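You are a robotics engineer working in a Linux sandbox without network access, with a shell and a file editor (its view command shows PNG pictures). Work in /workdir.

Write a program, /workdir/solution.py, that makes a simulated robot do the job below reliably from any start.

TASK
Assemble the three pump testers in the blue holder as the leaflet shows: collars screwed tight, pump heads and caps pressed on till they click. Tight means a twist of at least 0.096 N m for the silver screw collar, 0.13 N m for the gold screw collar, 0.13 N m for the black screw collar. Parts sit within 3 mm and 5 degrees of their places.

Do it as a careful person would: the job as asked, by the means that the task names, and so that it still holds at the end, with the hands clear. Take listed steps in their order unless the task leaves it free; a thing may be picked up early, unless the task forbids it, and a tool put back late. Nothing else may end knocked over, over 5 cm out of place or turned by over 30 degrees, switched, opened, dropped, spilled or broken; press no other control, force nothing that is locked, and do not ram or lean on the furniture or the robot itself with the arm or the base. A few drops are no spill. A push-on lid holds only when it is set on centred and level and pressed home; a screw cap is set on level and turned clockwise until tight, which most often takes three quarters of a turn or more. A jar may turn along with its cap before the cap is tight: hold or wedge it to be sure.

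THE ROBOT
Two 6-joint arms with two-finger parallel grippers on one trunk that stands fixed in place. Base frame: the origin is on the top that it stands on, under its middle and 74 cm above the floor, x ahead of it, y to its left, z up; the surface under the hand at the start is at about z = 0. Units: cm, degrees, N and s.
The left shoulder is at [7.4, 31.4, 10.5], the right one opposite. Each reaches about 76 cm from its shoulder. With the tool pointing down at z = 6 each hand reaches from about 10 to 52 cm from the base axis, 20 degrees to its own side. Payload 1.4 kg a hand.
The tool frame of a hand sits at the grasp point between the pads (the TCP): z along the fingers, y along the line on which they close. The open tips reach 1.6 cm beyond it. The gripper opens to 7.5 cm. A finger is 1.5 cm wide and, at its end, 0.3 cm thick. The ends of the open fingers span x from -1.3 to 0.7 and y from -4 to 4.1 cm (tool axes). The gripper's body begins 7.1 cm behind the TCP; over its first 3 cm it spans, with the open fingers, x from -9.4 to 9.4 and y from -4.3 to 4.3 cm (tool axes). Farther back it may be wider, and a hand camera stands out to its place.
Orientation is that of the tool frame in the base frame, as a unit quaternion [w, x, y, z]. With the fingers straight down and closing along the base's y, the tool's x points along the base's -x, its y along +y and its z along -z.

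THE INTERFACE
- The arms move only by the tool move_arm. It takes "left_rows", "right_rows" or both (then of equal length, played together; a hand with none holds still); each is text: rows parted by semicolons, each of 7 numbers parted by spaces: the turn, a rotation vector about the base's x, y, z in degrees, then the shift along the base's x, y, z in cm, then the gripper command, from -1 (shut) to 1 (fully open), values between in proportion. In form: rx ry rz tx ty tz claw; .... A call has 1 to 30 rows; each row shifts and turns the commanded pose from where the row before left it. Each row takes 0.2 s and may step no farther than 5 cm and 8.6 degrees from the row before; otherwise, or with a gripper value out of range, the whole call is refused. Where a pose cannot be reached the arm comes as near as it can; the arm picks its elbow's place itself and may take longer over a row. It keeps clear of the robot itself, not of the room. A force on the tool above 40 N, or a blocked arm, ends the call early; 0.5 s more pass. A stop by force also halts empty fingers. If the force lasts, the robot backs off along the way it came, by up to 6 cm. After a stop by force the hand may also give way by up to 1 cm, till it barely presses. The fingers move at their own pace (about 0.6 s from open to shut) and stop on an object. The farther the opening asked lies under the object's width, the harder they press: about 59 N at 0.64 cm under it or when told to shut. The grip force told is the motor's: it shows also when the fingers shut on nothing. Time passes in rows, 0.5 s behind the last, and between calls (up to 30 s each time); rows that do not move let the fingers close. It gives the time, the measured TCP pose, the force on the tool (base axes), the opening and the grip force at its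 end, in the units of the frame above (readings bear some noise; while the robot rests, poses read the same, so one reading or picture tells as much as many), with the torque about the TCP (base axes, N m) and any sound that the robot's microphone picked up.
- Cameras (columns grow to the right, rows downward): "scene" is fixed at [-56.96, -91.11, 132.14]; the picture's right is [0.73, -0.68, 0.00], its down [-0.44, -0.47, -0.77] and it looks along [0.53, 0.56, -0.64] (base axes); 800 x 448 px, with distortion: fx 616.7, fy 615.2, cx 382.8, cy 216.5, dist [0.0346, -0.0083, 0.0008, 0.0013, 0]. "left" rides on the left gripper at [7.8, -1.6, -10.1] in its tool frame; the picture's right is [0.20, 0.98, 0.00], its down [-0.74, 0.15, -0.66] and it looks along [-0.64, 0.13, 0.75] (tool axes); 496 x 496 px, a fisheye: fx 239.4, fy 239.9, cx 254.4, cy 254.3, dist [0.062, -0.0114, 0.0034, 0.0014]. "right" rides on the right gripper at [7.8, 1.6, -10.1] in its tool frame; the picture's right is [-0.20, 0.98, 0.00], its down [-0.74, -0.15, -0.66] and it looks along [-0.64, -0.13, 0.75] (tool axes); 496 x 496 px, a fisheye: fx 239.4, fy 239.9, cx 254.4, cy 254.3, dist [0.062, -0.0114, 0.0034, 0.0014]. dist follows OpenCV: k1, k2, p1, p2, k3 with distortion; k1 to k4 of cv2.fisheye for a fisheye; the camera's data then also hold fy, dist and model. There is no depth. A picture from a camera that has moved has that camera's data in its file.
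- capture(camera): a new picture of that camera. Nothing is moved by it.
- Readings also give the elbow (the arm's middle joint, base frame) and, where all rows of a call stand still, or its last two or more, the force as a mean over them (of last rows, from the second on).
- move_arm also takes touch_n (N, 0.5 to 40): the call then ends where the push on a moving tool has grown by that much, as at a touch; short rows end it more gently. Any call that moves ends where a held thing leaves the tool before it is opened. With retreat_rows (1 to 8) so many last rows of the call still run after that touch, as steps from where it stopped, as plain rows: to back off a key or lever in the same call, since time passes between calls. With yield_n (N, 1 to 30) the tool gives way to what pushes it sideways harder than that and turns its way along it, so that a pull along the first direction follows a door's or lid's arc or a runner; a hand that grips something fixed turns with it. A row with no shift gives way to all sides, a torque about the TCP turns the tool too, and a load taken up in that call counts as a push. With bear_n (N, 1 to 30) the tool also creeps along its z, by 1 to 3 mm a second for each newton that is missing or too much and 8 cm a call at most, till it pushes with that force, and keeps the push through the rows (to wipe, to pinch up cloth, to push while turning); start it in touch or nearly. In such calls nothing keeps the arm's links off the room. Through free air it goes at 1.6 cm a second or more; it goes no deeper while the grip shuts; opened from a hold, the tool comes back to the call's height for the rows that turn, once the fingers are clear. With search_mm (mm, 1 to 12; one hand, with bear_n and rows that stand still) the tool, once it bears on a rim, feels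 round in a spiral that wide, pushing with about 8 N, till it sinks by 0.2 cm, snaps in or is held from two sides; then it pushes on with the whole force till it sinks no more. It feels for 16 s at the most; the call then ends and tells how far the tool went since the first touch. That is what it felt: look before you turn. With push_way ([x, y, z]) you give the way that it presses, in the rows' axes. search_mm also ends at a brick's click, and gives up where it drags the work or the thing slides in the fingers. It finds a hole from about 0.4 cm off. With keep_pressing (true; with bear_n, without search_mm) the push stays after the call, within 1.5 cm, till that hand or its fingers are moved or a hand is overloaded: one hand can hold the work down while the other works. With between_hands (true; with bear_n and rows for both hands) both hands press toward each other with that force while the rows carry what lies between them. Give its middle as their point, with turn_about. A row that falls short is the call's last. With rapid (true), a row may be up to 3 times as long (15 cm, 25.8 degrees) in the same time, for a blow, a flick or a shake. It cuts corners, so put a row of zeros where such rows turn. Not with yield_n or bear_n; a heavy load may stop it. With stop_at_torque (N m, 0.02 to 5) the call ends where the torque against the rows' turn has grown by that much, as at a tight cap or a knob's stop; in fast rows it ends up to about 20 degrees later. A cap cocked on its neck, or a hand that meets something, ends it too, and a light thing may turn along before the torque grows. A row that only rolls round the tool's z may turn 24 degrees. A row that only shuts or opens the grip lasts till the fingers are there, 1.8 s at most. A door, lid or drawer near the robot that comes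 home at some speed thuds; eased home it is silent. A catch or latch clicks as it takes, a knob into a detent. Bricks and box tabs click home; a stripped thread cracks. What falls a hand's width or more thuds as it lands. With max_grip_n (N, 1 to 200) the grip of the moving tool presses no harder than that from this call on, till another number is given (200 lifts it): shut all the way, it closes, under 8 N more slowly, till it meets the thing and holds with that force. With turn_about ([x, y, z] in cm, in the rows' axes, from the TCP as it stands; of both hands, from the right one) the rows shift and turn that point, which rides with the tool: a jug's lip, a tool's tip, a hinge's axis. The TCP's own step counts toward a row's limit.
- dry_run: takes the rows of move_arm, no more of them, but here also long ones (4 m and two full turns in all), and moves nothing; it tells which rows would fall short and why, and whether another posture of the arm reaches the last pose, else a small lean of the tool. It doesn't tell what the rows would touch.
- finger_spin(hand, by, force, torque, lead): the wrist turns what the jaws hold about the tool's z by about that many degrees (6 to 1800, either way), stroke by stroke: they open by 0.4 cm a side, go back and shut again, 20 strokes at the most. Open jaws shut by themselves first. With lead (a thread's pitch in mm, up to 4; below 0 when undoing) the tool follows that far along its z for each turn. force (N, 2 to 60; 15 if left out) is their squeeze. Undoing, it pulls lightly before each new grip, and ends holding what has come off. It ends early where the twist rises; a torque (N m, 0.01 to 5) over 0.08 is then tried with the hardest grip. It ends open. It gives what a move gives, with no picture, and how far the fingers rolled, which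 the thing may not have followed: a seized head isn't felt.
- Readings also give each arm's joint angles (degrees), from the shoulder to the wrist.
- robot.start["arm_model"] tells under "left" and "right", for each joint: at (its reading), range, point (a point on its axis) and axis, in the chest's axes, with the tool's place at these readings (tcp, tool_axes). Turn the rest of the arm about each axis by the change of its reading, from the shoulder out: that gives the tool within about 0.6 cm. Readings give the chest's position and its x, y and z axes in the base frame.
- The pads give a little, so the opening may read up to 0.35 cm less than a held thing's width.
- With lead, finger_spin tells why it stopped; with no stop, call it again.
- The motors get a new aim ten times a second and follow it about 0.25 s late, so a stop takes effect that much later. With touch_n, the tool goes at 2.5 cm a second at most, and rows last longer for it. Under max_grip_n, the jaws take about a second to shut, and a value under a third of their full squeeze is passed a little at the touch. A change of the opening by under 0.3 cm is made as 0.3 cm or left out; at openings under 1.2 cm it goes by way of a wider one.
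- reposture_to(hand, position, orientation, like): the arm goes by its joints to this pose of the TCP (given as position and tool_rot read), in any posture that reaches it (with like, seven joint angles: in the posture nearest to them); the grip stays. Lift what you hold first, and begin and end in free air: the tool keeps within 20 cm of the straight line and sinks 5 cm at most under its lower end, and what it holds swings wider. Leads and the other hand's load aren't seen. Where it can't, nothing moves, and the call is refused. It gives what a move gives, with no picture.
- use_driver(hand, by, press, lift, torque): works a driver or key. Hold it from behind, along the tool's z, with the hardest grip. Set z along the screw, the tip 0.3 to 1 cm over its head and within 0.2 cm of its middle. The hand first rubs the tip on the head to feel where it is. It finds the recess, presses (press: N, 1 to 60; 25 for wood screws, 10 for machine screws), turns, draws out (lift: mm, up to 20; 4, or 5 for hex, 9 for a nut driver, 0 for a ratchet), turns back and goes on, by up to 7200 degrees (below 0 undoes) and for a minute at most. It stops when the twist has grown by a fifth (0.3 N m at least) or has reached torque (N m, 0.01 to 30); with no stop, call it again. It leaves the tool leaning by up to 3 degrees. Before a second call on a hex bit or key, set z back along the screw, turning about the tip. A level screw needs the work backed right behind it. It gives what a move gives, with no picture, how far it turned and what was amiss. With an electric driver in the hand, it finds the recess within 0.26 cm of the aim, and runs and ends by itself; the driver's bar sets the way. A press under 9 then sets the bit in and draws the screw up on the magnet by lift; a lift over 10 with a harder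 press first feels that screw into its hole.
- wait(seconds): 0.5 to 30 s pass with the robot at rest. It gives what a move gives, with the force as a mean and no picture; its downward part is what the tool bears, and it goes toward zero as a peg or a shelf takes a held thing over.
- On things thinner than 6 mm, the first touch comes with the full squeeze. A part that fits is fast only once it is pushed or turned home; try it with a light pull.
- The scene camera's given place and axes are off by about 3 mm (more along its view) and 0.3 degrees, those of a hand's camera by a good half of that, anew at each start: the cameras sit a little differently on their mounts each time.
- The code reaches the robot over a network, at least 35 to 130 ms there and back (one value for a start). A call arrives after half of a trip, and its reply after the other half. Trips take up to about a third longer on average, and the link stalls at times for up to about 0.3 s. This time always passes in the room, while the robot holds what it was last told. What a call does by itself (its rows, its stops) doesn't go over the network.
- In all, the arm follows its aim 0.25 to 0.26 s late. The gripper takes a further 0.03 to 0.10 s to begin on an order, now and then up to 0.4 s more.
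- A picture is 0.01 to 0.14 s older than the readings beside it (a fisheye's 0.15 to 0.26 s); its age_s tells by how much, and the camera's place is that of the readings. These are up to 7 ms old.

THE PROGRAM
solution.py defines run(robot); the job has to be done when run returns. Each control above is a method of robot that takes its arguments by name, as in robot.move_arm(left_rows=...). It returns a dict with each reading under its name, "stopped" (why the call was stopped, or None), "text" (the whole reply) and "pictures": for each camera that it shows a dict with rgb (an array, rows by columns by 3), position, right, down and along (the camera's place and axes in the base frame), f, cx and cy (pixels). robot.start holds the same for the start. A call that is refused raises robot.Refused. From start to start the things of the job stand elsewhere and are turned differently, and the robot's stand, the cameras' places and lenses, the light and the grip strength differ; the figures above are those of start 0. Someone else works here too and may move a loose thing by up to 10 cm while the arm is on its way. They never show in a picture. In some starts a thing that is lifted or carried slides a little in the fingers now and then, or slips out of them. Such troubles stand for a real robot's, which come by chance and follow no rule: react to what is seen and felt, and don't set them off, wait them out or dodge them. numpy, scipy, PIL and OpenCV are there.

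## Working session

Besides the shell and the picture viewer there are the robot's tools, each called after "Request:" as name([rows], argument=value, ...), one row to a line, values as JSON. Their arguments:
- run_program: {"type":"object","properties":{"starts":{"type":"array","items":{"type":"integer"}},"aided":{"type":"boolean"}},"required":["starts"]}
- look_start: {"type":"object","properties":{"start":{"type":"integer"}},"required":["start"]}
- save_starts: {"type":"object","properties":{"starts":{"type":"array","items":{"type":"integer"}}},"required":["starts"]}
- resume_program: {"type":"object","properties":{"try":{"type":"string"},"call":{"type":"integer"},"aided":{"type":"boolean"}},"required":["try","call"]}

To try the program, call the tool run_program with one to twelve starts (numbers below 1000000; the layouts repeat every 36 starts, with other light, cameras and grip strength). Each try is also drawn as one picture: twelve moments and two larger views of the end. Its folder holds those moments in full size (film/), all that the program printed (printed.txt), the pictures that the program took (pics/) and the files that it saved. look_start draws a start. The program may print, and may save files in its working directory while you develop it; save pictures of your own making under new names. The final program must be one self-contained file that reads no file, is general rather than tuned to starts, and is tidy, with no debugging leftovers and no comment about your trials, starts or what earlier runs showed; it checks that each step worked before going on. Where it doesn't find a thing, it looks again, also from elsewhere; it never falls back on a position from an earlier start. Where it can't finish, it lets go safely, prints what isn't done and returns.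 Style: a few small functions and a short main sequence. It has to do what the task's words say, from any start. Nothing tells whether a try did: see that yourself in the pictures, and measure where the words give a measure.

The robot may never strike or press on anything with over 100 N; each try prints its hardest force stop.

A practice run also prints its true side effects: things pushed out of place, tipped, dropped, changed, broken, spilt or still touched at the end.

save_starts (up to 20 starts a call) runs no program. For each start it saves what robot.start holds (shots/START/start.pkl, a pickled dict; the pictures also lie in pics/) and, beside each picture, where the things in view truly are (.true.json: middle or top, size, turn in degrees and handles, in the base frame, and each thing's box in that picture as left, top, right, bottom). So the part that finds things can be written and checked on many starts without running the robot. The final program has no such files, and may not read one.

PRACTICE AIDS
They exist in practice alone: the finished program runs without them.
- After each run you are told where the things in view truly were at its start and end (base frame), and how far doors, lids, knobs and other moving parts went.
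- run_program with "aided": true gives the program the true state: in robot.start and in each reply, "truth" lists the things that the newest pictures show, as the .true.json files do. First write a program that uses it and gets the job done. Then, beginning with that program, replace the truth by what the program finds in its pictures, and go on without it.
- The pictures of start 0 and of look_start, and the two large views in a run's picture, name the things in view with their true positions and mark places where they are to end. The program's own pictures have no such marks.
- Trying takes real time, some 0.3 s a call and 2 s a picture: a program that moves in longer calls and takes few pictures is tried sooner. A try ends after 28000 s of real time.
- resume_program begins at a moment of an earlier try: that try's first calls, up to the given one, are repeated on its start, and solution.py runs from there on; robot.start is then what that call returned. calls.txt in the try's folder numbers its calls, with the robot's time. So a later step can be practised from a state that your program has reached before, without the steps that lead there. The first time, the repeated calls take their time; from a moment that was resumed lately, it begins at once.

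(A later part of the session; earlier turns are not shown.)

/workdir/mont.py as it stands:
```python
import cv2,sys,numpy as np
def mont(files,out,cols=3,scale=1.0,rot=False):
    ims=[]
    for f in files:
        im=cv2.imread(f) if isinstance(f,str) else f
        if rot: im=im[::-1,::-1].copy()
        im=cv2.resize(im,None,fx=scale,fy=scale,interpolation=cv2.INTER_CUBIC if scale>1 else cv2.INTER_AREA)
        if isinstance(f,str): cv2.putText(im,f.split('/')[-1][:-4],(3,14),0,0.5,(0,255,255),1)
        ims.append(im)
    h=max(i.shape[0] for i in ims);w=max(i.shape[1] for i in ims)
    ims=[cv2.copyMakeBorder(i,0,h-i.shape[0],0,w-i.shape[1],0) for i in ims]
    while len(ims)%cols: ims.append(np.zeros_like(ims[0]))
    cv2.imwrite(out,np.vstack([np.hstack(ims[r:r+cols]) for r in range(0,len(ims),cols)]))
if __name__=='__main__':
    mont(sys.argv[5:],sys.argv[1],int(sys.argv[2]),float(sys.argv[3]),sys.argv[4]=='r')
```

View /workdir/v/m.png

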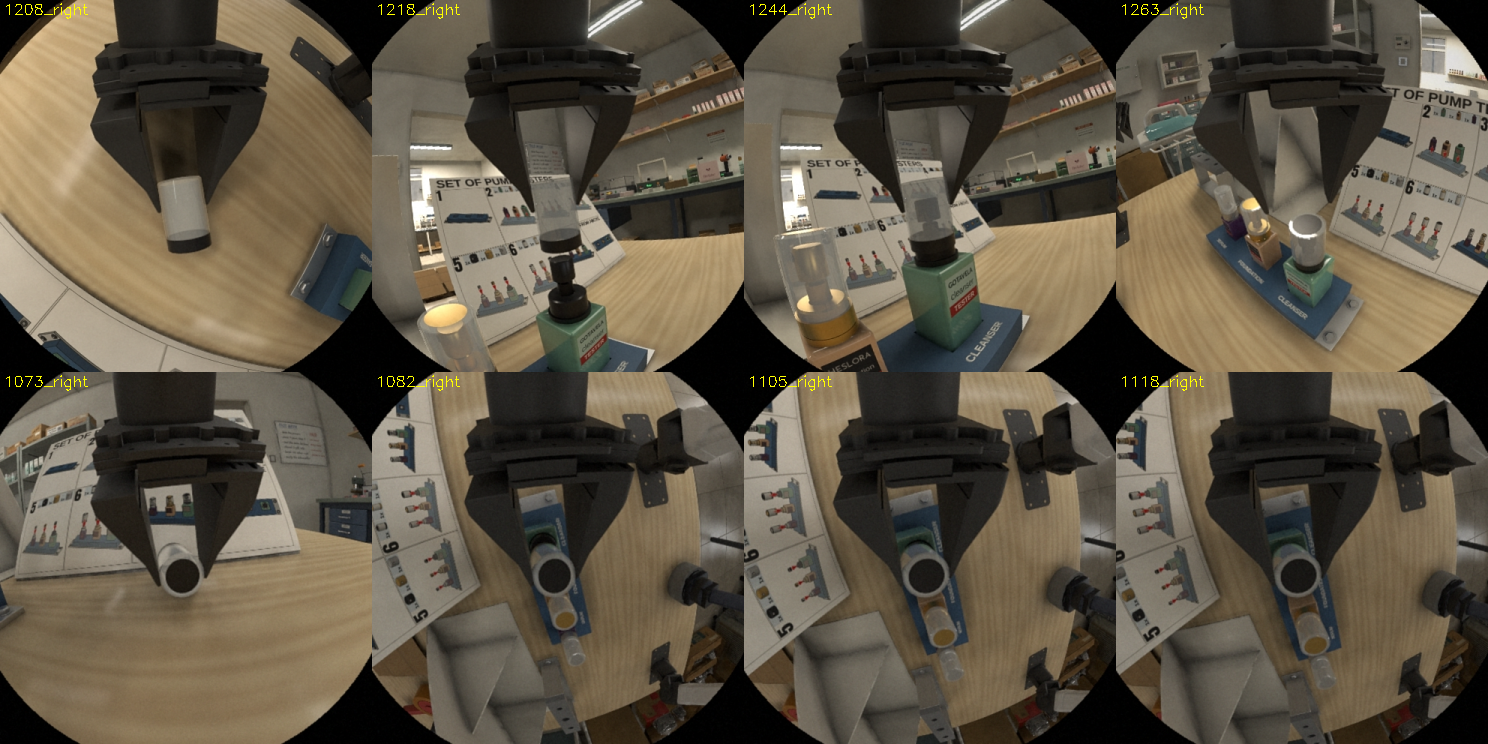

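Request:
run_program(starts=[1074,1075,1076,1077,1078,1079,1081,1082,1083,1084,1085,1086])

```text
start 1074: the program ran to its end; ended at 1992 s after 1181 calls; force stops 0; side effects: none; picture: runs/059_start1074/film.png
truly, at the start (base frame, cm): serum tester bottle middle [2.8, -9.6, 4.1], turned -180.0 degrees; short dip tube pump middle [38.0, 33.0, 8.5], turned -90.0 degrees; foundation tester bottle middle [28.8, -22.2, 4.6], turned 66.0 degrees; medium dip tube pump middle [38.0, 45.0, 8.0], turned -90.0 degrees; cleanser tester bottle middle [37.1, -30.7, 5.3], turned -56.0 degrees; silver screw collar middle [15.3, -2.6, 0.9], turned -100.0 degrees; silver pump head middle [17.1, 38.8, 0.8], turned 168.0 degrees; silver rimmed cap middle [37.1, 22.8, 1.5], turned 25.0 degrees; gold screw collar middle [20.8, -19.5, 0.9], turned -97.0 degrees; gold pump head middle [28.0, 39.3, 0.8], turned -140.0 degrees; gold rimmed cap middle [20.3, 6.5, 1.6], turned -94.0 degrees; black screw collar middle [35.0, -17.2, 0.9], turned -89.0 degrees; black pump head middle [38.1, 10.2, 0.8], turned 169.0 degrees; black rimmed cap middle [22.9, -3.8, 1.8], turned 32.0 degrees; tester leaflet middle [52.9, -14.1, 13.3], turned -88.0 degrees; carton leaflet middle [50.6, 31.0, 13.3], turned 90.0 degrees
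truly, at the end (base frame, cm): serum tester bottle middle [31.6, 16.5, 4.7], turned -90.0 degrees; foundation tester bottle middle [31.7, 7.9, 5.2], turned 90.0 degrees; medium dip tube pump middle [31.6, 7.9, 6.9], turned -163.0 degrees; cleanser tester bottle middle [31.6, -0.5, 5.9], turned -92.0 degrees; long dip tube pump middle [31.6, -0.5, 7.6], turned -165.0 degrees; gold screw collar middle [31.7, 7.9, 9.4], turned -83.0 degrees; gold pump head middle [31.6, 7.9, 12.4], turned 146.0 degrees; gold rimmed cap middle [31.7, 7.9, 11.4], turned 175.0 degrees; black screw collar middle [31.6, -0.5, 10.8], turned -69.0 degrees; black pump head middle [31.6, -0.5, 13.8], turned 175.0 degrees; black rimmed cap middle [31.6, -0.5, 12.8], turned 53.0 degrees; carton leaflet middle [50.6, 31.0, 13.3], turned 90.0 degrees
truly, parts that move: brown shipping carton back top flap turns from 90 (shut) to 0 (open) degrees: 0 at the start, 0 to 0 on the way, 0 at the end
All three testers are assembled.

start 1075: the program ran to its end; ended at 2186 s after 1272 calls; force stops 0; side effects: none; picture: runs/059_start1075/film.png
truly, at the start (base frame, cm): serum tester bottle middle [16.8, -20.3, 4.1], turned -163.0 degrees; short dip tube pump middle [38.0, 43.0, 8.5], turned -90.0 degrees; foundation tester bottle middle [15.4, 5.1, 4.6], turned -149.0 degrees; medium dip tube pump middle [38.0, 55.0, 8.0], turned -90.0 degrees; cleanser tester bottle middle [26.5, -0.4, 5.3], turned 115.0 degrees; long dip tube pump middle [38.0, 49.0, 7.3], turned -90.0 degrees; silver screw collar middle [34.3, -8.3, 0.9], turned -130.0 degrees; silver pump head middle [17.8, 32.5, 0.8], turned 70.0 degrees; silver rimmed cap middle [17.3, 16.5, 1.4], turned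 -56.0 degrees; gold screw collar middle [6.6, -7.1, 0.9], turned -112.0 degrees; gold pump head middle [36.2, 66.7, 0.8], turned 57.0 degrees; gold rimmed cap middle [22.7, 38.0, 1.6], turned -87.0 degrees; black screw collar middle [35.3, -2.9, 0.9], turned -85.0 degrees; black pump head middle [12.9, 26.7, 0.8], turned -108.0 degrees; black rimmed cap middle [23.9, 9.6, 1.8], turned 166.0 degrees; carton leaflet middle [50.6, 41.0, 13.3], turned 90.0 degrees
truly, at the end (base frame, cm): serum tester bottle middle [31.6, 26.4, 4.7], turned -90.0 degrees; short dip tube pump middle [31.6, 26.4, 6.5], turned -149.0 degrees; foundation tester bottle middle [31.7, 17.9, 5.2], turned -90.0 degrees; medium dip tube pump middle [31.7, 18.0, 6.9], turned -166.0 degrees; cleanser tester bottle middle [31.6, 9.5, 5.9], turned 89.0 degrees; long dip tube pump middle [31.6, 9.5, 7.6], turned -167.0 degrees; silver screw collar middle [31.6, 26.4, 8.4], turned -79.0 degrees; silver pump head middle [31.6, 26.4, 11.4], turned 41.0 degrees; silver rimmed cap middle [31.6, 26.4, 10.4], turned -157.0 degrees; gold screw collar middle [31.7, 17.9, 9.4], turned 152.0 degrees; gold pump head middle [31.7, 18.0, 12.4], turned -25.0 degrees; gold rimmed cap middle [31.7, 17.9, 11.4], turned 112.0 degrees; black screw collar middle [31.6, 9.5, 10.8], turned -78.0 degrees; black pump head middle [31.6, 9.5, 13.8], turned 81.0 degrees; black rimmed cap middle [31.6, 9.5, 12.8], turned -53.0 degrees; carton leaflet middle [50.6, 41.0, 13.3], turned 90.0 degrees
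Trying again: the serum cap does not click.
Trying again: the cleanser cap does not click.
All three testers are assembled.

start 1076: the program ran to its end; ended at 2004 s after 1157 calls; force stops 0; side effects: none; picture: runs/059_start1076/film.png
truly, at the start (base frame, cm): serum tester bottle middle [39.6, -32.8, 4.1], turned -162.0 degrees; short dip tube pump middle [38.0, 43.0, 8.5], turned -90.0 degrees; foundation tester bottle middle [32.6, -21.3, 4.6], turned -91.0 degrees; medium dip tube pump middle [38.0, 55.0, 8.0], turned -90.0 degrees; cleanser tester bottle middle [20.8, -13.5, 5.3], turned -170.0 degrees; long dip tube pump middle [38.0, 49.0, 7.3], turned -90.0 degrees; silver screw collar middle [11.7, -1.9, 0.9], turned -48.0 degrees; silver pump head middle [17.3, 32.1, 0.8], turned -57.0 degrees; silver rimmed cap middle [22.8, 35.9, 1.4], turned -129.0 degrees; gold screw collar middle [38.0, -12.5, 0.9], turned -1.0 degrees; gold pump head middle [30.7, 36.3, 0.8], turned -77.0 degrees; gold rimmed cap middle [23.1, 24.2, 1.6], turned 49.0 degrees; black screw collar middle [33.3, -3.3, 0.9], turned -80.0 degrees; black pump head middle [21.7, 12.1, 0.8], turned -89.0 degrees; black rimmed cap middle [37.6, 8.8, 1.8], turned -76.0 degrees; carton leaflet middle [50.6, 41.0, 13.3], turned 90.0 degrees
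truly, at the end (base frame, cm): serum tester bottle middle [31.7, 26.5, 4.7], turned 90.0 degrees; short dip tube pump middle [31.7, 26.5, 6.5], turned -132.0 degrees; foundation tester bottle middle [31.6, 18.0, 5.2], turned -90.0 degrees; medium dip tube pump middle [31.5, 18.0, 6.9], turned -167.0 degrees; cleanser tester bottle middle [31.6, 9.6, 5.9], turned -90.0 degrees; long dip tube pump middle [31.6, 9.6, 7.6], turned -163.0 degrees; silver screw collar middle [31.7, 26.5, 8.4], turned 40.0 degrees; silver pump head middle [31.7, 26.5, 11.4], turned -62.0 degrees; silver rimmed cap middle [31.7, 26.5, 10.4], turned 113.0 degrees; gold screw collar middle [31.6, 18.0, 9.4], turned -2.0 degrees; gold pump head middle [31.5, 18.0, 12.4], turned -105.0 degrees; gold rimmed cap middle [31.6, 18.0, 11.4], turned 108.0 degrees; black screw collar middle [31.6, 9.6, 10.8], turned -79.0 degrees; black pump head middle [31.6, 9.6, 13.8], turned -124.0 degrees; black rimmed cap middle [31.6, 9.6, 12.8], turned 133.0 degrees; carton leaflet middle [50.6, 41.0, 13.3], turned 90.0 degrees
Trying again: the cleanser cap lies otherwise than thought.
All three testers are assembled.

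start 1077: the program ran to its end; ended at 2423 s after 1321 calls; force stops 0; side effects: none; picture: runs/059_start1077/film.png
truly, at the start (base frame, cm): serum tester bottle middle [12.2, -15.1, 4.1], turned 152.0 degrees; short dip tube pump middle [38.0, 23.0, 8.5], turned -90.0 degrees; foundation tester bottle middle [34.3, -25.4, 4.6], turned -71.0 degrees; medium dip tube pump middle [38.0, 35.0, 8.0], turned -90.0 degrees; cleanser tester bottle middle [27.9, -41.8, 5.3], turned 165.0 degrees; long dip tube pump middle [38.0, 29.0, 7.3], turned -90.0 degrees; silver screw collar middle [26.4, -25.8, 0.9], turned 166.0 degrees; silver pump head middle [34.7, 22.0, 0.8], turned 95.0 degrees; silver rimmed cap middle [20.5, 31.1, 1.4], turned 64.0 degrees; gold screw collar middle [20.8, -5.2, 0.9], turned 178.0 degrees; gold pump head middle [23.2, 17.1, 0.8], turned 122.0 degrees; gold rimmed cap middle [17.5, 22.9, 1.6], turned 148.0 degrees; black screw collar middle [18.4, -22.5, 0.9], turned 121.0 degrees; black pump head middle [17.1, 5.5, 0.8], turned 79.0 degrees; black rimmed cap middle [20.2, -43.6, 1.8], turned -100.0 degrees; tester leaflet middle [49.7, -26.5, 13.3], turned -87.0 degrees
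truly, at the end (base frame, cm): serum tester bottle middle [31.7, 6.5, 4.7], turned -90.0 degrees; short dip tube pump middle [31.7, 6.5, 6.5], turned -102.0 degrees; foundation tester bottle middle [31.6, -1.9, 5.2], turned -90.0 degrees; cleanser tester bottle middle [31.6, -10.5, 5.9], turned -91.0 degrees; silver screw collar middle [31.7, 6.5, 8.4], turned -158.0 degrees; silver pump head middle [31.7, 6.5, 11.4], turned 100.0 degrees; silver rimmed cap middle [31.7, 6.5, 10.4], turned -158.0 degrees; gold screw collar middle [31.6, -1.9, 9.4], turned 158.0 degrees; gold pump head middle [31.6, -1.9, 12.4], turned 102.0 degrees; gold rimmed cap middle [31.6, -1.9, 11.4], turned 60.0 degrees; black rimmed cap middle [31.6, -10.5, 12.8], turned 158.0 degrees; tester leaflet middle [49.7, -26.5, 13.3], turned -87.0 degrees; carton leaflet middle [50.6, 21.0, 13.3], turned 90.0 degrees
truly, parts that move: brown shipping carton left top flap turns from 90 (shut) to 0 (open) degrees: 0 at the start, 0 to 0 on the way, 0 at the end; brown shipping carton back top flap turns from 90 (shut) to 0 (open) degrees: 0 at the start, 0 to 0 on the way, 0 at the end
Trying again: the serum head lies otherwise than thought.
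Trying again: no free way for the right arm.
Trying again: no free way for the right arm.
Trying again: the serum head is not where it was.
Trying again: the serum head is not where it was.
Trying again: the serum head lies otherwise than thought.
Trying again: no free way for the right arm.
Trying again: the serum head is not where it was.
All three testers are assembled.

start 1078: the program ran to its end; ended at 2089 s after 1300 calls; force stops 0; side effects: none; picture: runs/059_start1078/film.png
truly, at the start (base frame, cm): serum tester bottle middle [25.9, -57.0, 4.1], turned -116.0 degrees; short dip tube pump middle [38.0, 3.0, 8.5], turned -90.0 degrees; foundation tester bottle middle [18.1, -48.9, 4.6], turned 169.0 degrees; medium dip tube pump middle [38.0, 15.0, 8.0], turned -90.0 degrees; cleanser tester bottle middle [18.5, -40.5, 5.3], turned 130.0 degrees; long dip tube pump middle [38.0, 9.0, 7.3], turned -90.0 degrees; silver screw collar middle [26.6, -43.9, 0.9], turned 10.0 degrees; silver pump head middle [26.6, 8.0, 0.8], turned -24.0 degrees; silver rimmed cap middle [7.0, 8.1, 1.4], turned 130.0 degrees; gold screw collar middle [36.7, -48.2, 0.9], turned -159.0 degrees; gold pump head middle [36.8, 26.4, 0.8], turned 90.0 degrees; gold rimmed cap middle [19.1, -6.2, 1.6], turned -16.0 degrees; black screw collar middle [34.5, -61.1, 0.9], turned -153.0 degrees; black pump head middle [7.1, 1.7, 0.8], turned -21.0 degrees; tester leaflet middle [54.1, -45.6, 13.3], turned -90.0 degrees; carton leaflet middle [50.6, 1.0, 13.3], turned 90.0 degrees
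truly, at the end (base frame, cm): serum tester bottle middle [31.6, -13.5, 4.7], turned 89.0 degrees; foundation tester bottle middle [31.5, -21.9, 5.2], turned -90.0 degrees; medium dip tube pump middle [31.5, -21.9, 6.9], turned -160.0 degrees; cleanser tester bottle middle [31.7, -30.6, 5.9], turned 90.0 degrees; long dip tube pump middle [31.7, -30.5, 7.6], turned -165.0 degrees; silver screw collar middle [31.6, -13.5, 8.4], turned 76.0 degrees; silver rimmed cap middle [31.6, -13.5, 10.4], turned 168.0 degrees; gold screw collar middle [31.5, -21.9, 9.4], turned -117.0 degrees; gold pump head middle [31.5, -21.9, 12.4], turned 35.0 degrees; gold rimmed cap middle [31.5, -21.9, 11.4], turned -177.0 degrees; black screw collar middle [31.7, -30.6, 10.8], turned -111.0 degrees; black pump head middle [31.7, -30.5, 13.8], turned -43.0 degrees; black rimmed cap middle [31.7, -30.6, 12.8], turned 136.0 degrees; tester leaflet middle [54.1, -45.6, 13.3], turned -90.0 degrees
Trying again: the foundation head is not where it was.
Trying again: the foundation head does not click.
Trying again: no free way for the right arm.
Trying again: the foundation cap does not click.
Trying again: the serum cap does not click.
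All three testers are assembled.

start 1079: the program ran to its end; ended at 2184 s after 1279 calls; force stops 1, the hardest at 40 N; side effects: none; picture: runs/059_start1079/film.png
truly, at the start (base frame, cm): serum tester bottle middle [13.0, -22.2, 4.1], turned 78.0 degrees; foundation tester bottle middle [10.0, -7.7, 4.6], turned 175.0 degrees; medium dip tube pump middle [33.0, 50.0, 8.0], turned -90.0 degrees; cleanser tester bottle middle [34.6, 9.6, 5.3], turned 69.0 degrees; long dip tube pump middle [33.0, 44.0, 7.3], turned -90.0 degrees; silver screw collar middle [17.3, -0.4, 0.9], turned 163.0 degrees; silver pump head middle [12.8, 43.7, 0.8], turned 6.0 degrees; silver rimmed cap middle [12.5, 13.5, 1.4], turned -144.0 degrees; gold screw collar middle [21.2, -8.9, 0.9], turned 79.0 degrees; gold pump head middle [33.1, 15.9, 0.8], turned -15.0 degrees; gold rimmed cap middle [17.2, 37.6, 1.6], turned 149.0 degrees; black screw collar middle [13.1, 5.5, 0.9], turned -13.0 degrees; black pump head middle [33.6, 25.5, 0.8], turned 11.0 degrees; black rimmed cap middle [41.8, -35.4, 1.8], turned 168.0 degrees; tester leaflet middle [49.6, -9.6, 13.3], turned -90.0 degrees; carton leaflet middle [45.6, 36.0, 13.3], turned 90.0 degrees
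truly, at the end (base frame, cm): serum tester bottle middle [26.6, 21.5, 4.7], turned 89.0 degrees; short dip tube pump middle [26.6, 21.5, 6.5], turned -134.0 degrees; foundation tester bottle middle [26.6, 13.1, 5.2], turned 90.0 degrees; medium dip tube pump middle [26.7, 13.1, 6.9], turned -179.0 degrees; cleanser tester bottle middle [26.6, 4.5, 5.9], turned 89.0 degrees; silver screw collar middle [26.6, 21.5, 8.4], turned -168.0 degrees; silver pump head middle [26.6, 21.5, 11.4], turned -66.0 degrees; silver rimmed cap middle [26.6, 21.5, 10.4], turned -137.0 degrees; gold screw collar middle [26.6, 13.1, 9.4], turned 101.0 degrees; gold pump head middle [26.7, 13.1, 12.4], turned -22.0 degrees; gold rimmed cap middle [26.6, 13.1, 11.4], turned -176.0 degrees; carton leaflet middle [45.6, 36.0, 13.3], turned 90.0 degrees
Trying again: the foundation head is not where it was.
Trying again: the cleanser cap is not where it was.
Trying again: the cleanser cap is not where it was.
All three testers are assembled.

start 1081: the program ran to its end; ended at 1737 s after 1077 calls; force stops 0; side effects: none; picture: runs/059_start1081/film.png
truly, at the start (base frame, cm): serum tester bottle middle [39.6, -30.7, 4.1], turned 74.0 degrees; foundation tester bottle middle [12.1, -9.9, 4.6], turned 68.0 degrees; medium dip tube pump middle [38.0, 55.0, 8.0], turned -90.0 degrees; cleanser tester bottle middle [30.8, -4.4, 5.3], turned 118.0 degrees; long dip tube pump middle [38.0, 49.0, 7.3], turned -90.0 degrees; silver screw collar middle [26.1, -22.2, 0.9], turned -108.0 degrees; silver pump head middle [37.1, 65.4, 0.8], turned -156.0 degrees; silver rimmed cap middle [14.8, 50.4, 1.4], turned -117.0 degrees; gold screw collar middle [14.0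, 22.7, 0.9], turned 14.0 degrees; gold pump head middle [21.3, 32.5, 0.8], turned -141.0 degrees; gold rimmed cap middle [23.1, 44.4, 1.6], turned 106.0 degrees; black screw collar middle [15.2, -3.0, 0.9], turned -52.0 degrees; black pump head middle [14.3, 16.8, 0.8], turned -91.0 degrees; black rimmed cap middle [31.7, -33.9, 1.8], turned 106.0 degrees; tester leaflet middle [47.5, -4.6, 13.3], turned -92.0 degrees; carton leaflet middle [50.6, 41.0, 13.3], turned 90.0 degrees
truly, at the end (base frame, cm): serum tester bottle middle [31.7, 26.4, 4.7], turned -90.0 degrees; short dip tube pump middle [31.7, 26.5, 6.5], turned -142.0 degrees; foundation tester bottle middle [31.6, 18.0, 5.2], turned 89.0 degrees; medium dip tube pump middle [31.7, 18.0, 6.9], turned -166.0 degrees; cleanser tester bottle middle [31.6, 9.5, 5.9], turned 90.0 degrees; long dip tube pump middle [31.6, 9.4, 7.6], turned -162.0 degrees; silver screw collar middle [31.7, 26.4, 8.4], turned -69.0 degrees; silver pump head middle [31.7, 26.5, 11.4], turned 137.0 degrees; silver rimmed cap middle [31.7, 26.4, 10.4], turned 153.0 degrees; gold screw collar middle [31.6, 18.0, 9.4], turned 6.0 degrees; gold pump head middle [31.7, 18.0, 12.4], turned -177.0 degrees; gold rimmed cap middle [31.6, 18.0, 11.4], turned -156.0 degrees; black screw collar middle [31.6, 9.5, 10.8], turned -74.0 degrees; black pump head middle [31.6, 9.4, 13.8], turned -83.0 degrees; black rimmed cap middle [31.6, 9.5, 12.8], turned -59.0 degrees; carton leaflet middle [50.6, 41.0, 13.3], turned 90.0 degrees
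truly, parts that move: brown shipping carton left top flap turns from 90 (shut) to 0 (open) degrees: 0 at the start, 0 to 0 on the way, 0 at the end; brown shipping carton front top flap turns from 90 (shut) to 0 (open) degrees: 0 at the start, 0 to 0 on the way, 0 at the end; brown shipping carton back top flap turns from 90 (shut) to 0 (open) degrees: 0 at the start, 0 to 0 on the way, 0 at the end
Trying again: the serum head is not where it was.
All three testers are assembled.

start 1082: the program ran to its end; ended at 2276 s after 1352 calls; force stops 0; side effects: none; picture: runs/059_start1082/film.png
truly, at the start (base frame, cm): serum tester bottle middle [29.7, -4.9, 4.1], turned -119.0 degrees; short dip tube pump middle [38.0, 43.0, 8.5], turned -90.0 degrees; foundation tester bottle middle [38.7, 11.0, 4.6], turned 89.0 degrees; medium dip tube pump middle [38.0, 55.0, 8.0], turned -90.0 degrees; cleanser tester bottle middle [21.4, 5.9, 5.3], turned 27.0 degrees; long dip tube pump middle [38.0, 49.0, 7.3], turned -90.0 degrees; silver screw collar middle [17.3, -12.9, 0.9], turned -146.0 degrees; silver pump head middle [18.5, 33.4, 0.8], turned -91.0 degrees; silver rimmed cap middle [29.9, 36.6, 1.4], turned 37.0 degrees; gold screw collar middle [25.6, -13.6, 0.9], turned 86.0 degrees; gold pump head middle [20.7, 44.0, 0.8], turned 180.0 degrees; gold rimmed cap middle [16.6, 19.5, 1.6], turned -72.0 degrees; black screw collar middle [29.7, -31.1, 0.9], turned 161.0 degrees; black pump head middle [23.1, 29.7, 0.8], turned -120.0 degrees; black rimmed cap middle [32.9, -13.3, 1.8], turned -119.0 degrees; carton leaflet middle [50.6, 41.0, 13.3], turned 90.0 degrees
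truly, at the end (base frame, cm): serum tester bottle middle [31.6, 26.5, 4.7], turned -90.0 degrees; short dip tube pump middle [31.6, 26.5, 6.5], turned -110.0 degrees; foundation tester bottle middle [31.6, 18.1, 5.2], turned 90.0 degrees; medium dip tube pump middle [31.6, 18.0, 6.9], turned -168.0 degrees; cleanser tester bottle middle [31.5, 9.4, 5.9], turned 90.0 degrees; silver screw collar middle [31.6, 26.5, 8.4], turned -68.0 degrees; silver pump head middle [31.6, 26.5, 11.4], turned -92.0 degrees; silver rimmed cap middle [31.6, 26.5, 10.4], turned 165.0 degrees; gold screw collar middle [31.6, 18.1, 9.4], turned 123.0 degrees; gold pump head middle [31.6, 18.0, 12.4], turned 114.0 degrees; gold rimmed cap middle [31.6, 18.1, 11.4], turned -147.0 degrees; black screw collar middle [31.5, 9.4, 10.8], turned -158.0 degrees; black pump head middle [31.5, 9.4, 13.8], turned -166.0 degrees; black rimmed cap middle [31.5, 9.4, 12.8], turned -176.0 degrees; carton leaflet middle [50.6, 41.0, 13.3], turned 90.0 degrees
All three testers are assembled.

start 1083: the program ran to its end; ended at 2047 s after 1280 calls; force stops 0; side effects: none; picture: runs/059_start1083/film.png
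truly, at the start (base frame, cm): serum tester bottle middle [5.9, 15.5, 4.1], turned -11.0 degrees; short dip tube pump middle [38.0, 43.0, 8.5], turned -90.0 degrees; foundation tester bottle middle [22.3, -17.3, 4.6], turned -172.0 degrees; medium dip tube pump middle [38.0, 55.0, 8.0], turned -90.0 degrees; cleanser tester bottle middle [14.9, -17.1, 5.3], turned 123.0 degrees; long dip tube pump middle [38.0, 49.0, 7.3], turned -90.0 degrees; silver screw collar middle [39.6, 13.5, 0.9], turned -94.0 degrees; silver pump head middle [23.6, 10.9, 0.8], turned 111.0 degrees; silver rimmed cap middle [28.4, 42.0, 1.4], turned -167.0 degrees; gold screw collar middle [15.1, 10.1, 0.9], turned 37.0 degrees; gold pump head middle [18.1, 20.4, 0.8], turned -29.0 degrees; gold rimmed cap middle [27.8, 58.3, 1.6], turned 63.0 degrees; black screw collar middle [33.0, -7.8, 0.9], turned -10.0 degrees; black pump head middle [20.6, 43.5, 0.8], turned -114.0 degrees; black rimmed cap middle [12.2, 0.8, 1.8], turned -31.0 degrees; tester leaflet middle [53.6, -4.7, 13.3], turned -89.0 degrees
truly, at the end (base frame, cm): serum tester bottle middle [31.6, 26.5, 4.7], turned 91.0 degrees; short dip tube pump middle [31.6, 26.4, 6.5], turned -127.0 degrees; foundation tester bottle middle [31.6, 18.0, 5.2], turned -90.0 degrees; medium dip tube pump middle [31.6, 18.0, 6.9], turned -164.0 degrees; cleanser tester bottle middle [31.6, 9.5, 5.9], turned 89.0 degrees; silver screw collar middle [31.6, 26.5, 8.4], turned -68.0 degrees; silver pump head middle [31.6, 26.4, 11.4], turned 150.0 degrees; silver rimmed cap middle [31.6, 26.5, 10.4], turned 103.0 degrees; gold screw collar middle [31.6, 18.0, 9.4], turned 105.0 degrees; gold pump head middle [31.6, 18.0, 12.4], turned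 -20.0 degrees; gold rimmed cap middle [31.6, 18.0, 11.4], turned 83.0 degrees; black screw collar middle [31.6, 9.5, 10.8], turned -11.0 degrees; black rimmed cap middle [31.6, 9.5, 12.8], turned -166.0 degrees; carton leaflet middle [50.6, 41.0, 13.3], turned 90.0 degrees
All three testers are assembled.

start 1084: the program ran to its end; ended at 1814 s after 1124 calls; force stops 0; side effects: none; picture: runs/059_start1084/film.png
truly, at the start (base frame, cm): serum tester bottle middle [16.9, 2.8, 4.1], turned -109.0 degrees; short dip tube pump middle [38.0, 43.0, 8.5], turned -90.0 degrees; foundation tester bottle middle [22.3, -4.3, 4.6], turned 48.0 degrees; medium dip tube pump middle [38.0, 55.0, 8.0], turned -90.0 degrees; cleanser tester bottle middle [29.9, -6.0, 5.3], turned 136.0 degrees; long dip tube pump middle [38.0, 49.0, 7.3], turned -90.0 degrees; silver screw collar middle [23.2, 2.6, 0.9], turned -56.0 degrees; silver pump head middle [19.7, 27.6, 0.8], turned 169.0 degrees; silver rimmed cap middle [10.3, 46.3, 1.4], turned 88.0 degrees; gold screw collar middle [34.5, -13.9, 0.9], turned -59.0 degrees; gold pump head middle [30.7, 53.1, 0.8], turned -9.0 degrees; gold rimmed cap middle [19.5, 50.6, 1.6], turned 104.0 degrees; black screw collar middle [37.3, 11.3, 0.9], turned -25.0 degrees; black pump head middle [24.6, 58.5, 0.8], turned 66.0 degrees; black rimmed cap middle [9.4, -9.0, 1.8], turned -71.0 degrees; tester leaflet middle [54.3, -8.4, 13.3], turned -90.0 degrees
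truly, at the end (base frame, cm): serum tester bottle middle [31.6, 26.4, 4.7], turned -90.0 degrees; short dip tube pump middle [31.6, 26.5, 6.5], turned -142.0 degrees; foundation tester bottle middle [31.6, 18.0, 5.2], turned 90.0 degrees; medium dip tube pump middle [31.5, 18.0, 6.9], turned -166.0 degrees; cleanser tester bottle middle [31.6, 9.4, 5.9], turned 90.0 degrees; long dip tube pump middle [31.6, 9.5, 7.6], turned -170.0 degrees; silver screw collar middle [31.6, 26.4, 8.4], turned -11.0 degrees; silver pump head middle [31.6, 26.5, 11.4], turned 174.0 degrees; silver rimmed cap middle [31.6, 26.4, 10.4], turned 113.0 degrees; gold screw collar middle [31.6, 18.0, 9.4], turned -52.0 degrees; gold pump head middle [31.5, 18.0, 12.4], turned -83.0 degrees; gold rimmed cap middle [31.6, 18.0, 11.4], turned -150.0 degrees; black screw collar middle [31.6, 9.4, 10.8], turned -50.0 degrees; black pump head middle [31.6, 9.5, 13.8], turned -30.0 degrees; black rimmed cap middle [31.6, 9.4, 12.8], turned -175.0 degrees; carton leaflet middle [50.6, 41.0, 13.3], turned 90.0 degrees
All three testers are assembled.

start 1085: the program ran to its end; ended at 1937 s after 1175 calls; force stops 0; side effects: none; picture: runs/059_start1085/film.png
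truly, at the start (base frame, cm): serum tester bottle middle [14.6, -22.8, 4.1], turned 43.0 degrees; short dip tube pump middle [38.0, 3.0, 8.5], turned -90.0 degrees; foundation tester bottle middle [31.8, -52.7, 4.6], turned -44.0 degrees; medium dip tube pump middle [38.0, 15.0, 8.0], turned -90.0 degrees; cleanser tester bottle middle [48.5, -71.5, 5.3], turned 115.0 degrees; long dip tube pump middle [38.0, 9.0, 7.3], turned -90.0 degrees; silver screw collar middle [37.0, -21.8, 0.9], turned 166.0 degrees; silver pump head middle [6.7, 8.5, 0.8], turned 70.0 degrees; silver rimmed cap middle [30.7, -0.5, 1.4], turned 75.0 degrees; gold screw collar middle [18.8, -44.7, 0.9], turned -172.0 degrees; gold rimmed cap middle [22.5, -3.5, 1.6], turned -86.0 degrees; black screw collar middle [39.4, -30.4, 0.9], turned -51.0 degrees; black rimmed cap middle [14.3, -52.1, 1.8], turned 44.0 degrees; tester leaflet middle [53.9, -44.5, 13.3], turned -90.0 degrees; carton leaflet middle [50.6, 1.0, 13.3], turned 90.0 degrees; label feeder middle [77.9, 21.5, 3.8], turned 90.0 degrees
truly, at the end (base frame, cm): serum tester bottle middle [31.6, -13.5, 4.7], turned 89.0 degrees; short dip tube pump middle [31.6, -13.5, 6.5], turned -123.0 degrees; foundation tester bottle middle [31.6, -22.1, 5.2], turned -90.0 degrees; medium dip tube pump middle [31.6, -22.0, 6.9], turned -142.0 degrees; cleanser tester bottle middle [31.7, -30.5, 5.9], turned 90.0 degrees; long dip tube pump middle [31.7, -30.4, 7.6], turned -144.0 degrees; silver screw collar middle [31.6, -13.5, 8.4], turned 158.0 degrees; silver pump head middle [31.6, -13.5, 11.4], turned -9.0 degrees; silver rimmed cap middle [31.6, -13.5, 10.4], turned -165.0 degrees; gold screw collar middle [31.6, -22.1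, 9.4], turned -122.0 degrees; gold pump head middle [31.6, -22.0, 12.4], turned -108.0 degrees; gold rimmed cap middle [31.6, -22.1, 11.4], turned 143.0 degrees; black screw collar middle [31.7, -30.5, 10.8], turned -94.0 degrees; black pump head middle [31.7, -30.4, 13.8], turned 66.0 degrees; black rimmed cap middle [31.7, -30.5, 12.8], turned -141.0 degrees; tester leaflet middle [53.9, -44.5, 13.3], turned -90.0 degrees
truly, parts that move: brown shipping carton back top flap turns from 90 (shut) to 0 (open) degrees: 0 at the start, 0 to 0 on the way, 0 at the end; brown shipping carton front top flap turns from 90 (shut) to 0 (open) degrees: 0 at the start, 0 to 0 on the way, 0 at the end; brown shipping carton left top flap turns from 90 (shut) to 0 (open) degrees: 0 at the start, 0 to 0 on the way, 0 at the end
Trying again: the serum bottle is not held by the fingers.
Trying again: the serum cap does not click.
All three testers are assembled.

start 1086: the program ran to its end; ended at 2247 s after 1277 calls; force stops 0; side effects: none; picture: runs/059_start1086/film.png
truly, at the start (base frame, cm): serum tester bottle middle [26.8, -8.1, 4.1], turned -91.0 degrees; short dip tube pump middle [33.0, 38.0, 8.5], turned -90.0 degrees; foundation tester bottle middle [15.7, -29.5, 4.6], turned 4.0 degrees; medium dip tube pump middle [33.0, 50.0, 8.0], turned -90.0 degrees; cleanser tester bottle middle [17.4, -11.5, 5.3], turned -152.0 degrees; long dip tube pump middle [33.0, 44.0, 7.3], turned -90.0 degrees; silver screw collar middle [23.7, -16.8, 0.9], turned 126.0 degrees; silver pump head middle [33.0, 18.7, 0.8], turned -5.0 degrees; silver rimmed cap middle [16.6, 0.3, 1.4], turned -160.0 degrees; gold screw collar middle [12.0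, 16.2, 0.9], turned -86.0 degrees; gold pump head middle [18.4, 15.3, 0.8], turned 51.0 degrees; gold rimmed cap middle [25.4, 56.3, 1.6], turned -172.0 degrees; black screw collar middle [34.6, -0.9, 0.9], turned 162.0 degrees; black pump head middle [13.2, 24.9, 0.8], turned 177.0 degrees; black rimmed cap middle [33.0, 7.8, 1.8], turned -114.0 degrees; tester leaflet middle [49.3, -13.3, 13.3], turned -91.0 degrees
truly, at the end (base frame, cm): serum tester bottle middle [26.7, 21.5, 4.7], turned -90.0 degrees; short dip tube pump middle [26.7, 21.4, 6.5], turned -138.0 degrees; foundation tester bottle middle [26.6, 13.0, 5.2], turned 90.0 degrees; medium dip tube pump middle [26.6, 13.0, 6.9], turned -173.0 degrees; cleanser tester bottle middle [26.6, 4.4, 5.9], turned -90.0 degrees; long dip tube pump middle [26.6, 4.4, 7.6], turned 169.0 degrees; silver screw collar middle [26.7, 21.5, 8.4], turned 162.0 degrees; silver pump head middle [26.7, 21.4, 11.4], turned -68.0 degrees; silver rimmed cap middle [26.7, 21.5, 10.4], turned 60.0 degrees; gold screw collar middle [26.6, 13.0, 9.4], turned -73.0 degrees; gold pump head middle [26.6, 13.0, 12.4], turned 60.0 degrees; gold rimmed cap middle [26.6, 13.0, 11.4], turned -157.0 degrees; black screw collar middle [26.6, 4.4, 10.8], turned 155.0 degrees; black pump head middle [26.6, 4.4, 13.8], turned -129.0 degrees; black rimmed cap middle [26.6, 4.4, 12.8], turned -128.0 degrees; carton leaflet middle [45.6, 36.0, 13.3], turned 90.0 degrees
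truly, parts that move: brown shipping carton back top flap turns from 90 (shut) to 0 (open) degrees: 0 at the start, 0 to 0 on the way, 0 at the end; brown shipping carton right top flap turns from 90 (shut) to 0 (open) degrees: -0 at the start, -0 to -0 on the way, -0 at the end
Trying again: the serum cap is not where it was.
All three testers are assembled.
```

```bash
cd /workdir; cmp solution.py final_v5.py && echo same; F=""; for s in 1074 1079; do P=runs/059_start$s/pics; F="$F $(ls $P | grep png | sort -n | tail -8 | awk 'NR==1||NR==3||NR==5||NR==8' | sed "s#^#$P/#")"; done; echo $F; python mont.py v/m.png 4 0.75 r $F; ls runs/059_start1079
```

```text
same
runs/059_start1074/pics/1172_left.png runs/059_start1074/pics/1188_left.png runs/059_start1074/pics/1199_left.png runs/059_start1074/pics/1230_left.png runs/059_start1079/pics/1281_right.png runs/059_start1079/pics/1296_right.png runs/059_start1079/pics/1306_right.png runs/059_start1079/pics/1331_right.png
calls.txt
film
film.png
pics
printed.txt
solution.py
```

View /workdir/v/m.png

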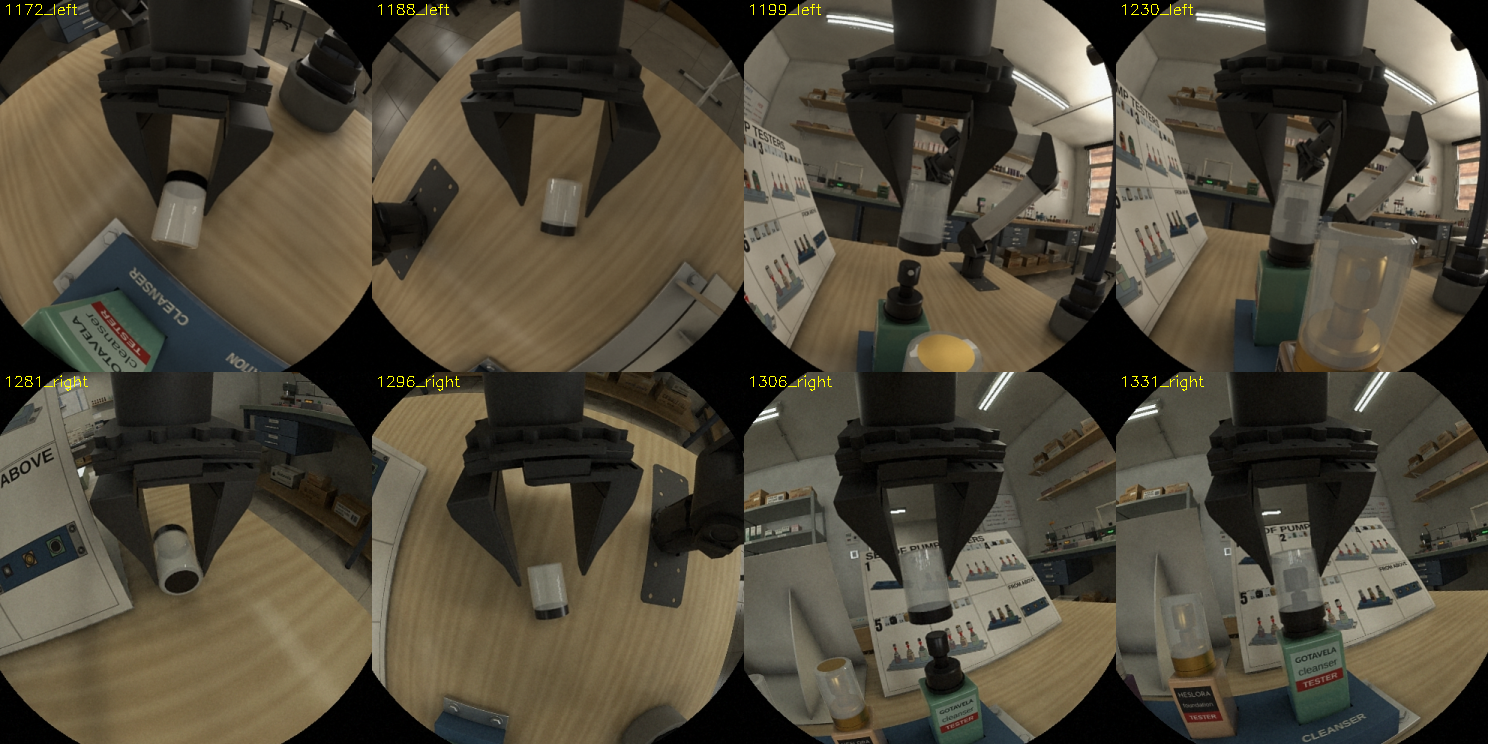

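```bash
cd /workdir; cat runs/059_start1079/printed.txt | tail -60; grep -n -i "force" runs/059_start1079/calls.txt | grep -i stop | head
```

```text
Trying again: the foundation head is not where it was.
Trying again: the cleanser cap is not where it was.
Trying again: the cleanser cap is not where it was.
All three testers are assembled.
```

```bash
cd /workdir; P=runs/059_start1074/pics; ls $P | grep png | sort -n | tail -32 | tr '\n' ' '; F=$(ls $P | grep png | sort -n | tail -24 | head -16 | sed "s#^#$P/#"); python mont.py v/m.png 4 0.7 r $F; cat runs/059_start1074/printed.txt; ls runs/059_start1074/film
```

```text
834_left.png 926_left.png 931_left.png 937_left.png 944_left.png 968_left.png 975_left.png 982_left.png 1009_right.png 1014_right.png 1021_right.png 1052_left.png 1059_left.png 1064_left.png 1068_left.png 1082_left.png 1089_left.png 1102_left.png 1107_left.png 1113_left.png 1117_left.png 1132_left.png 1139_left.png 1167_left.png 1172_left.png 1177_left.png 1188_left.png 1193_left.png 1199_left.png 1203_left.png 1219_left.png 1230_left.png All three testers are assembled.
00_0s.png
01_50s.png
02_100s.png
03_146s.png
04_294s.png
05_469s.png
06_716s.png
07_932s.png
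08_1148s.png
09_1342s.png
10_1652s.png
11_1992s.png
```

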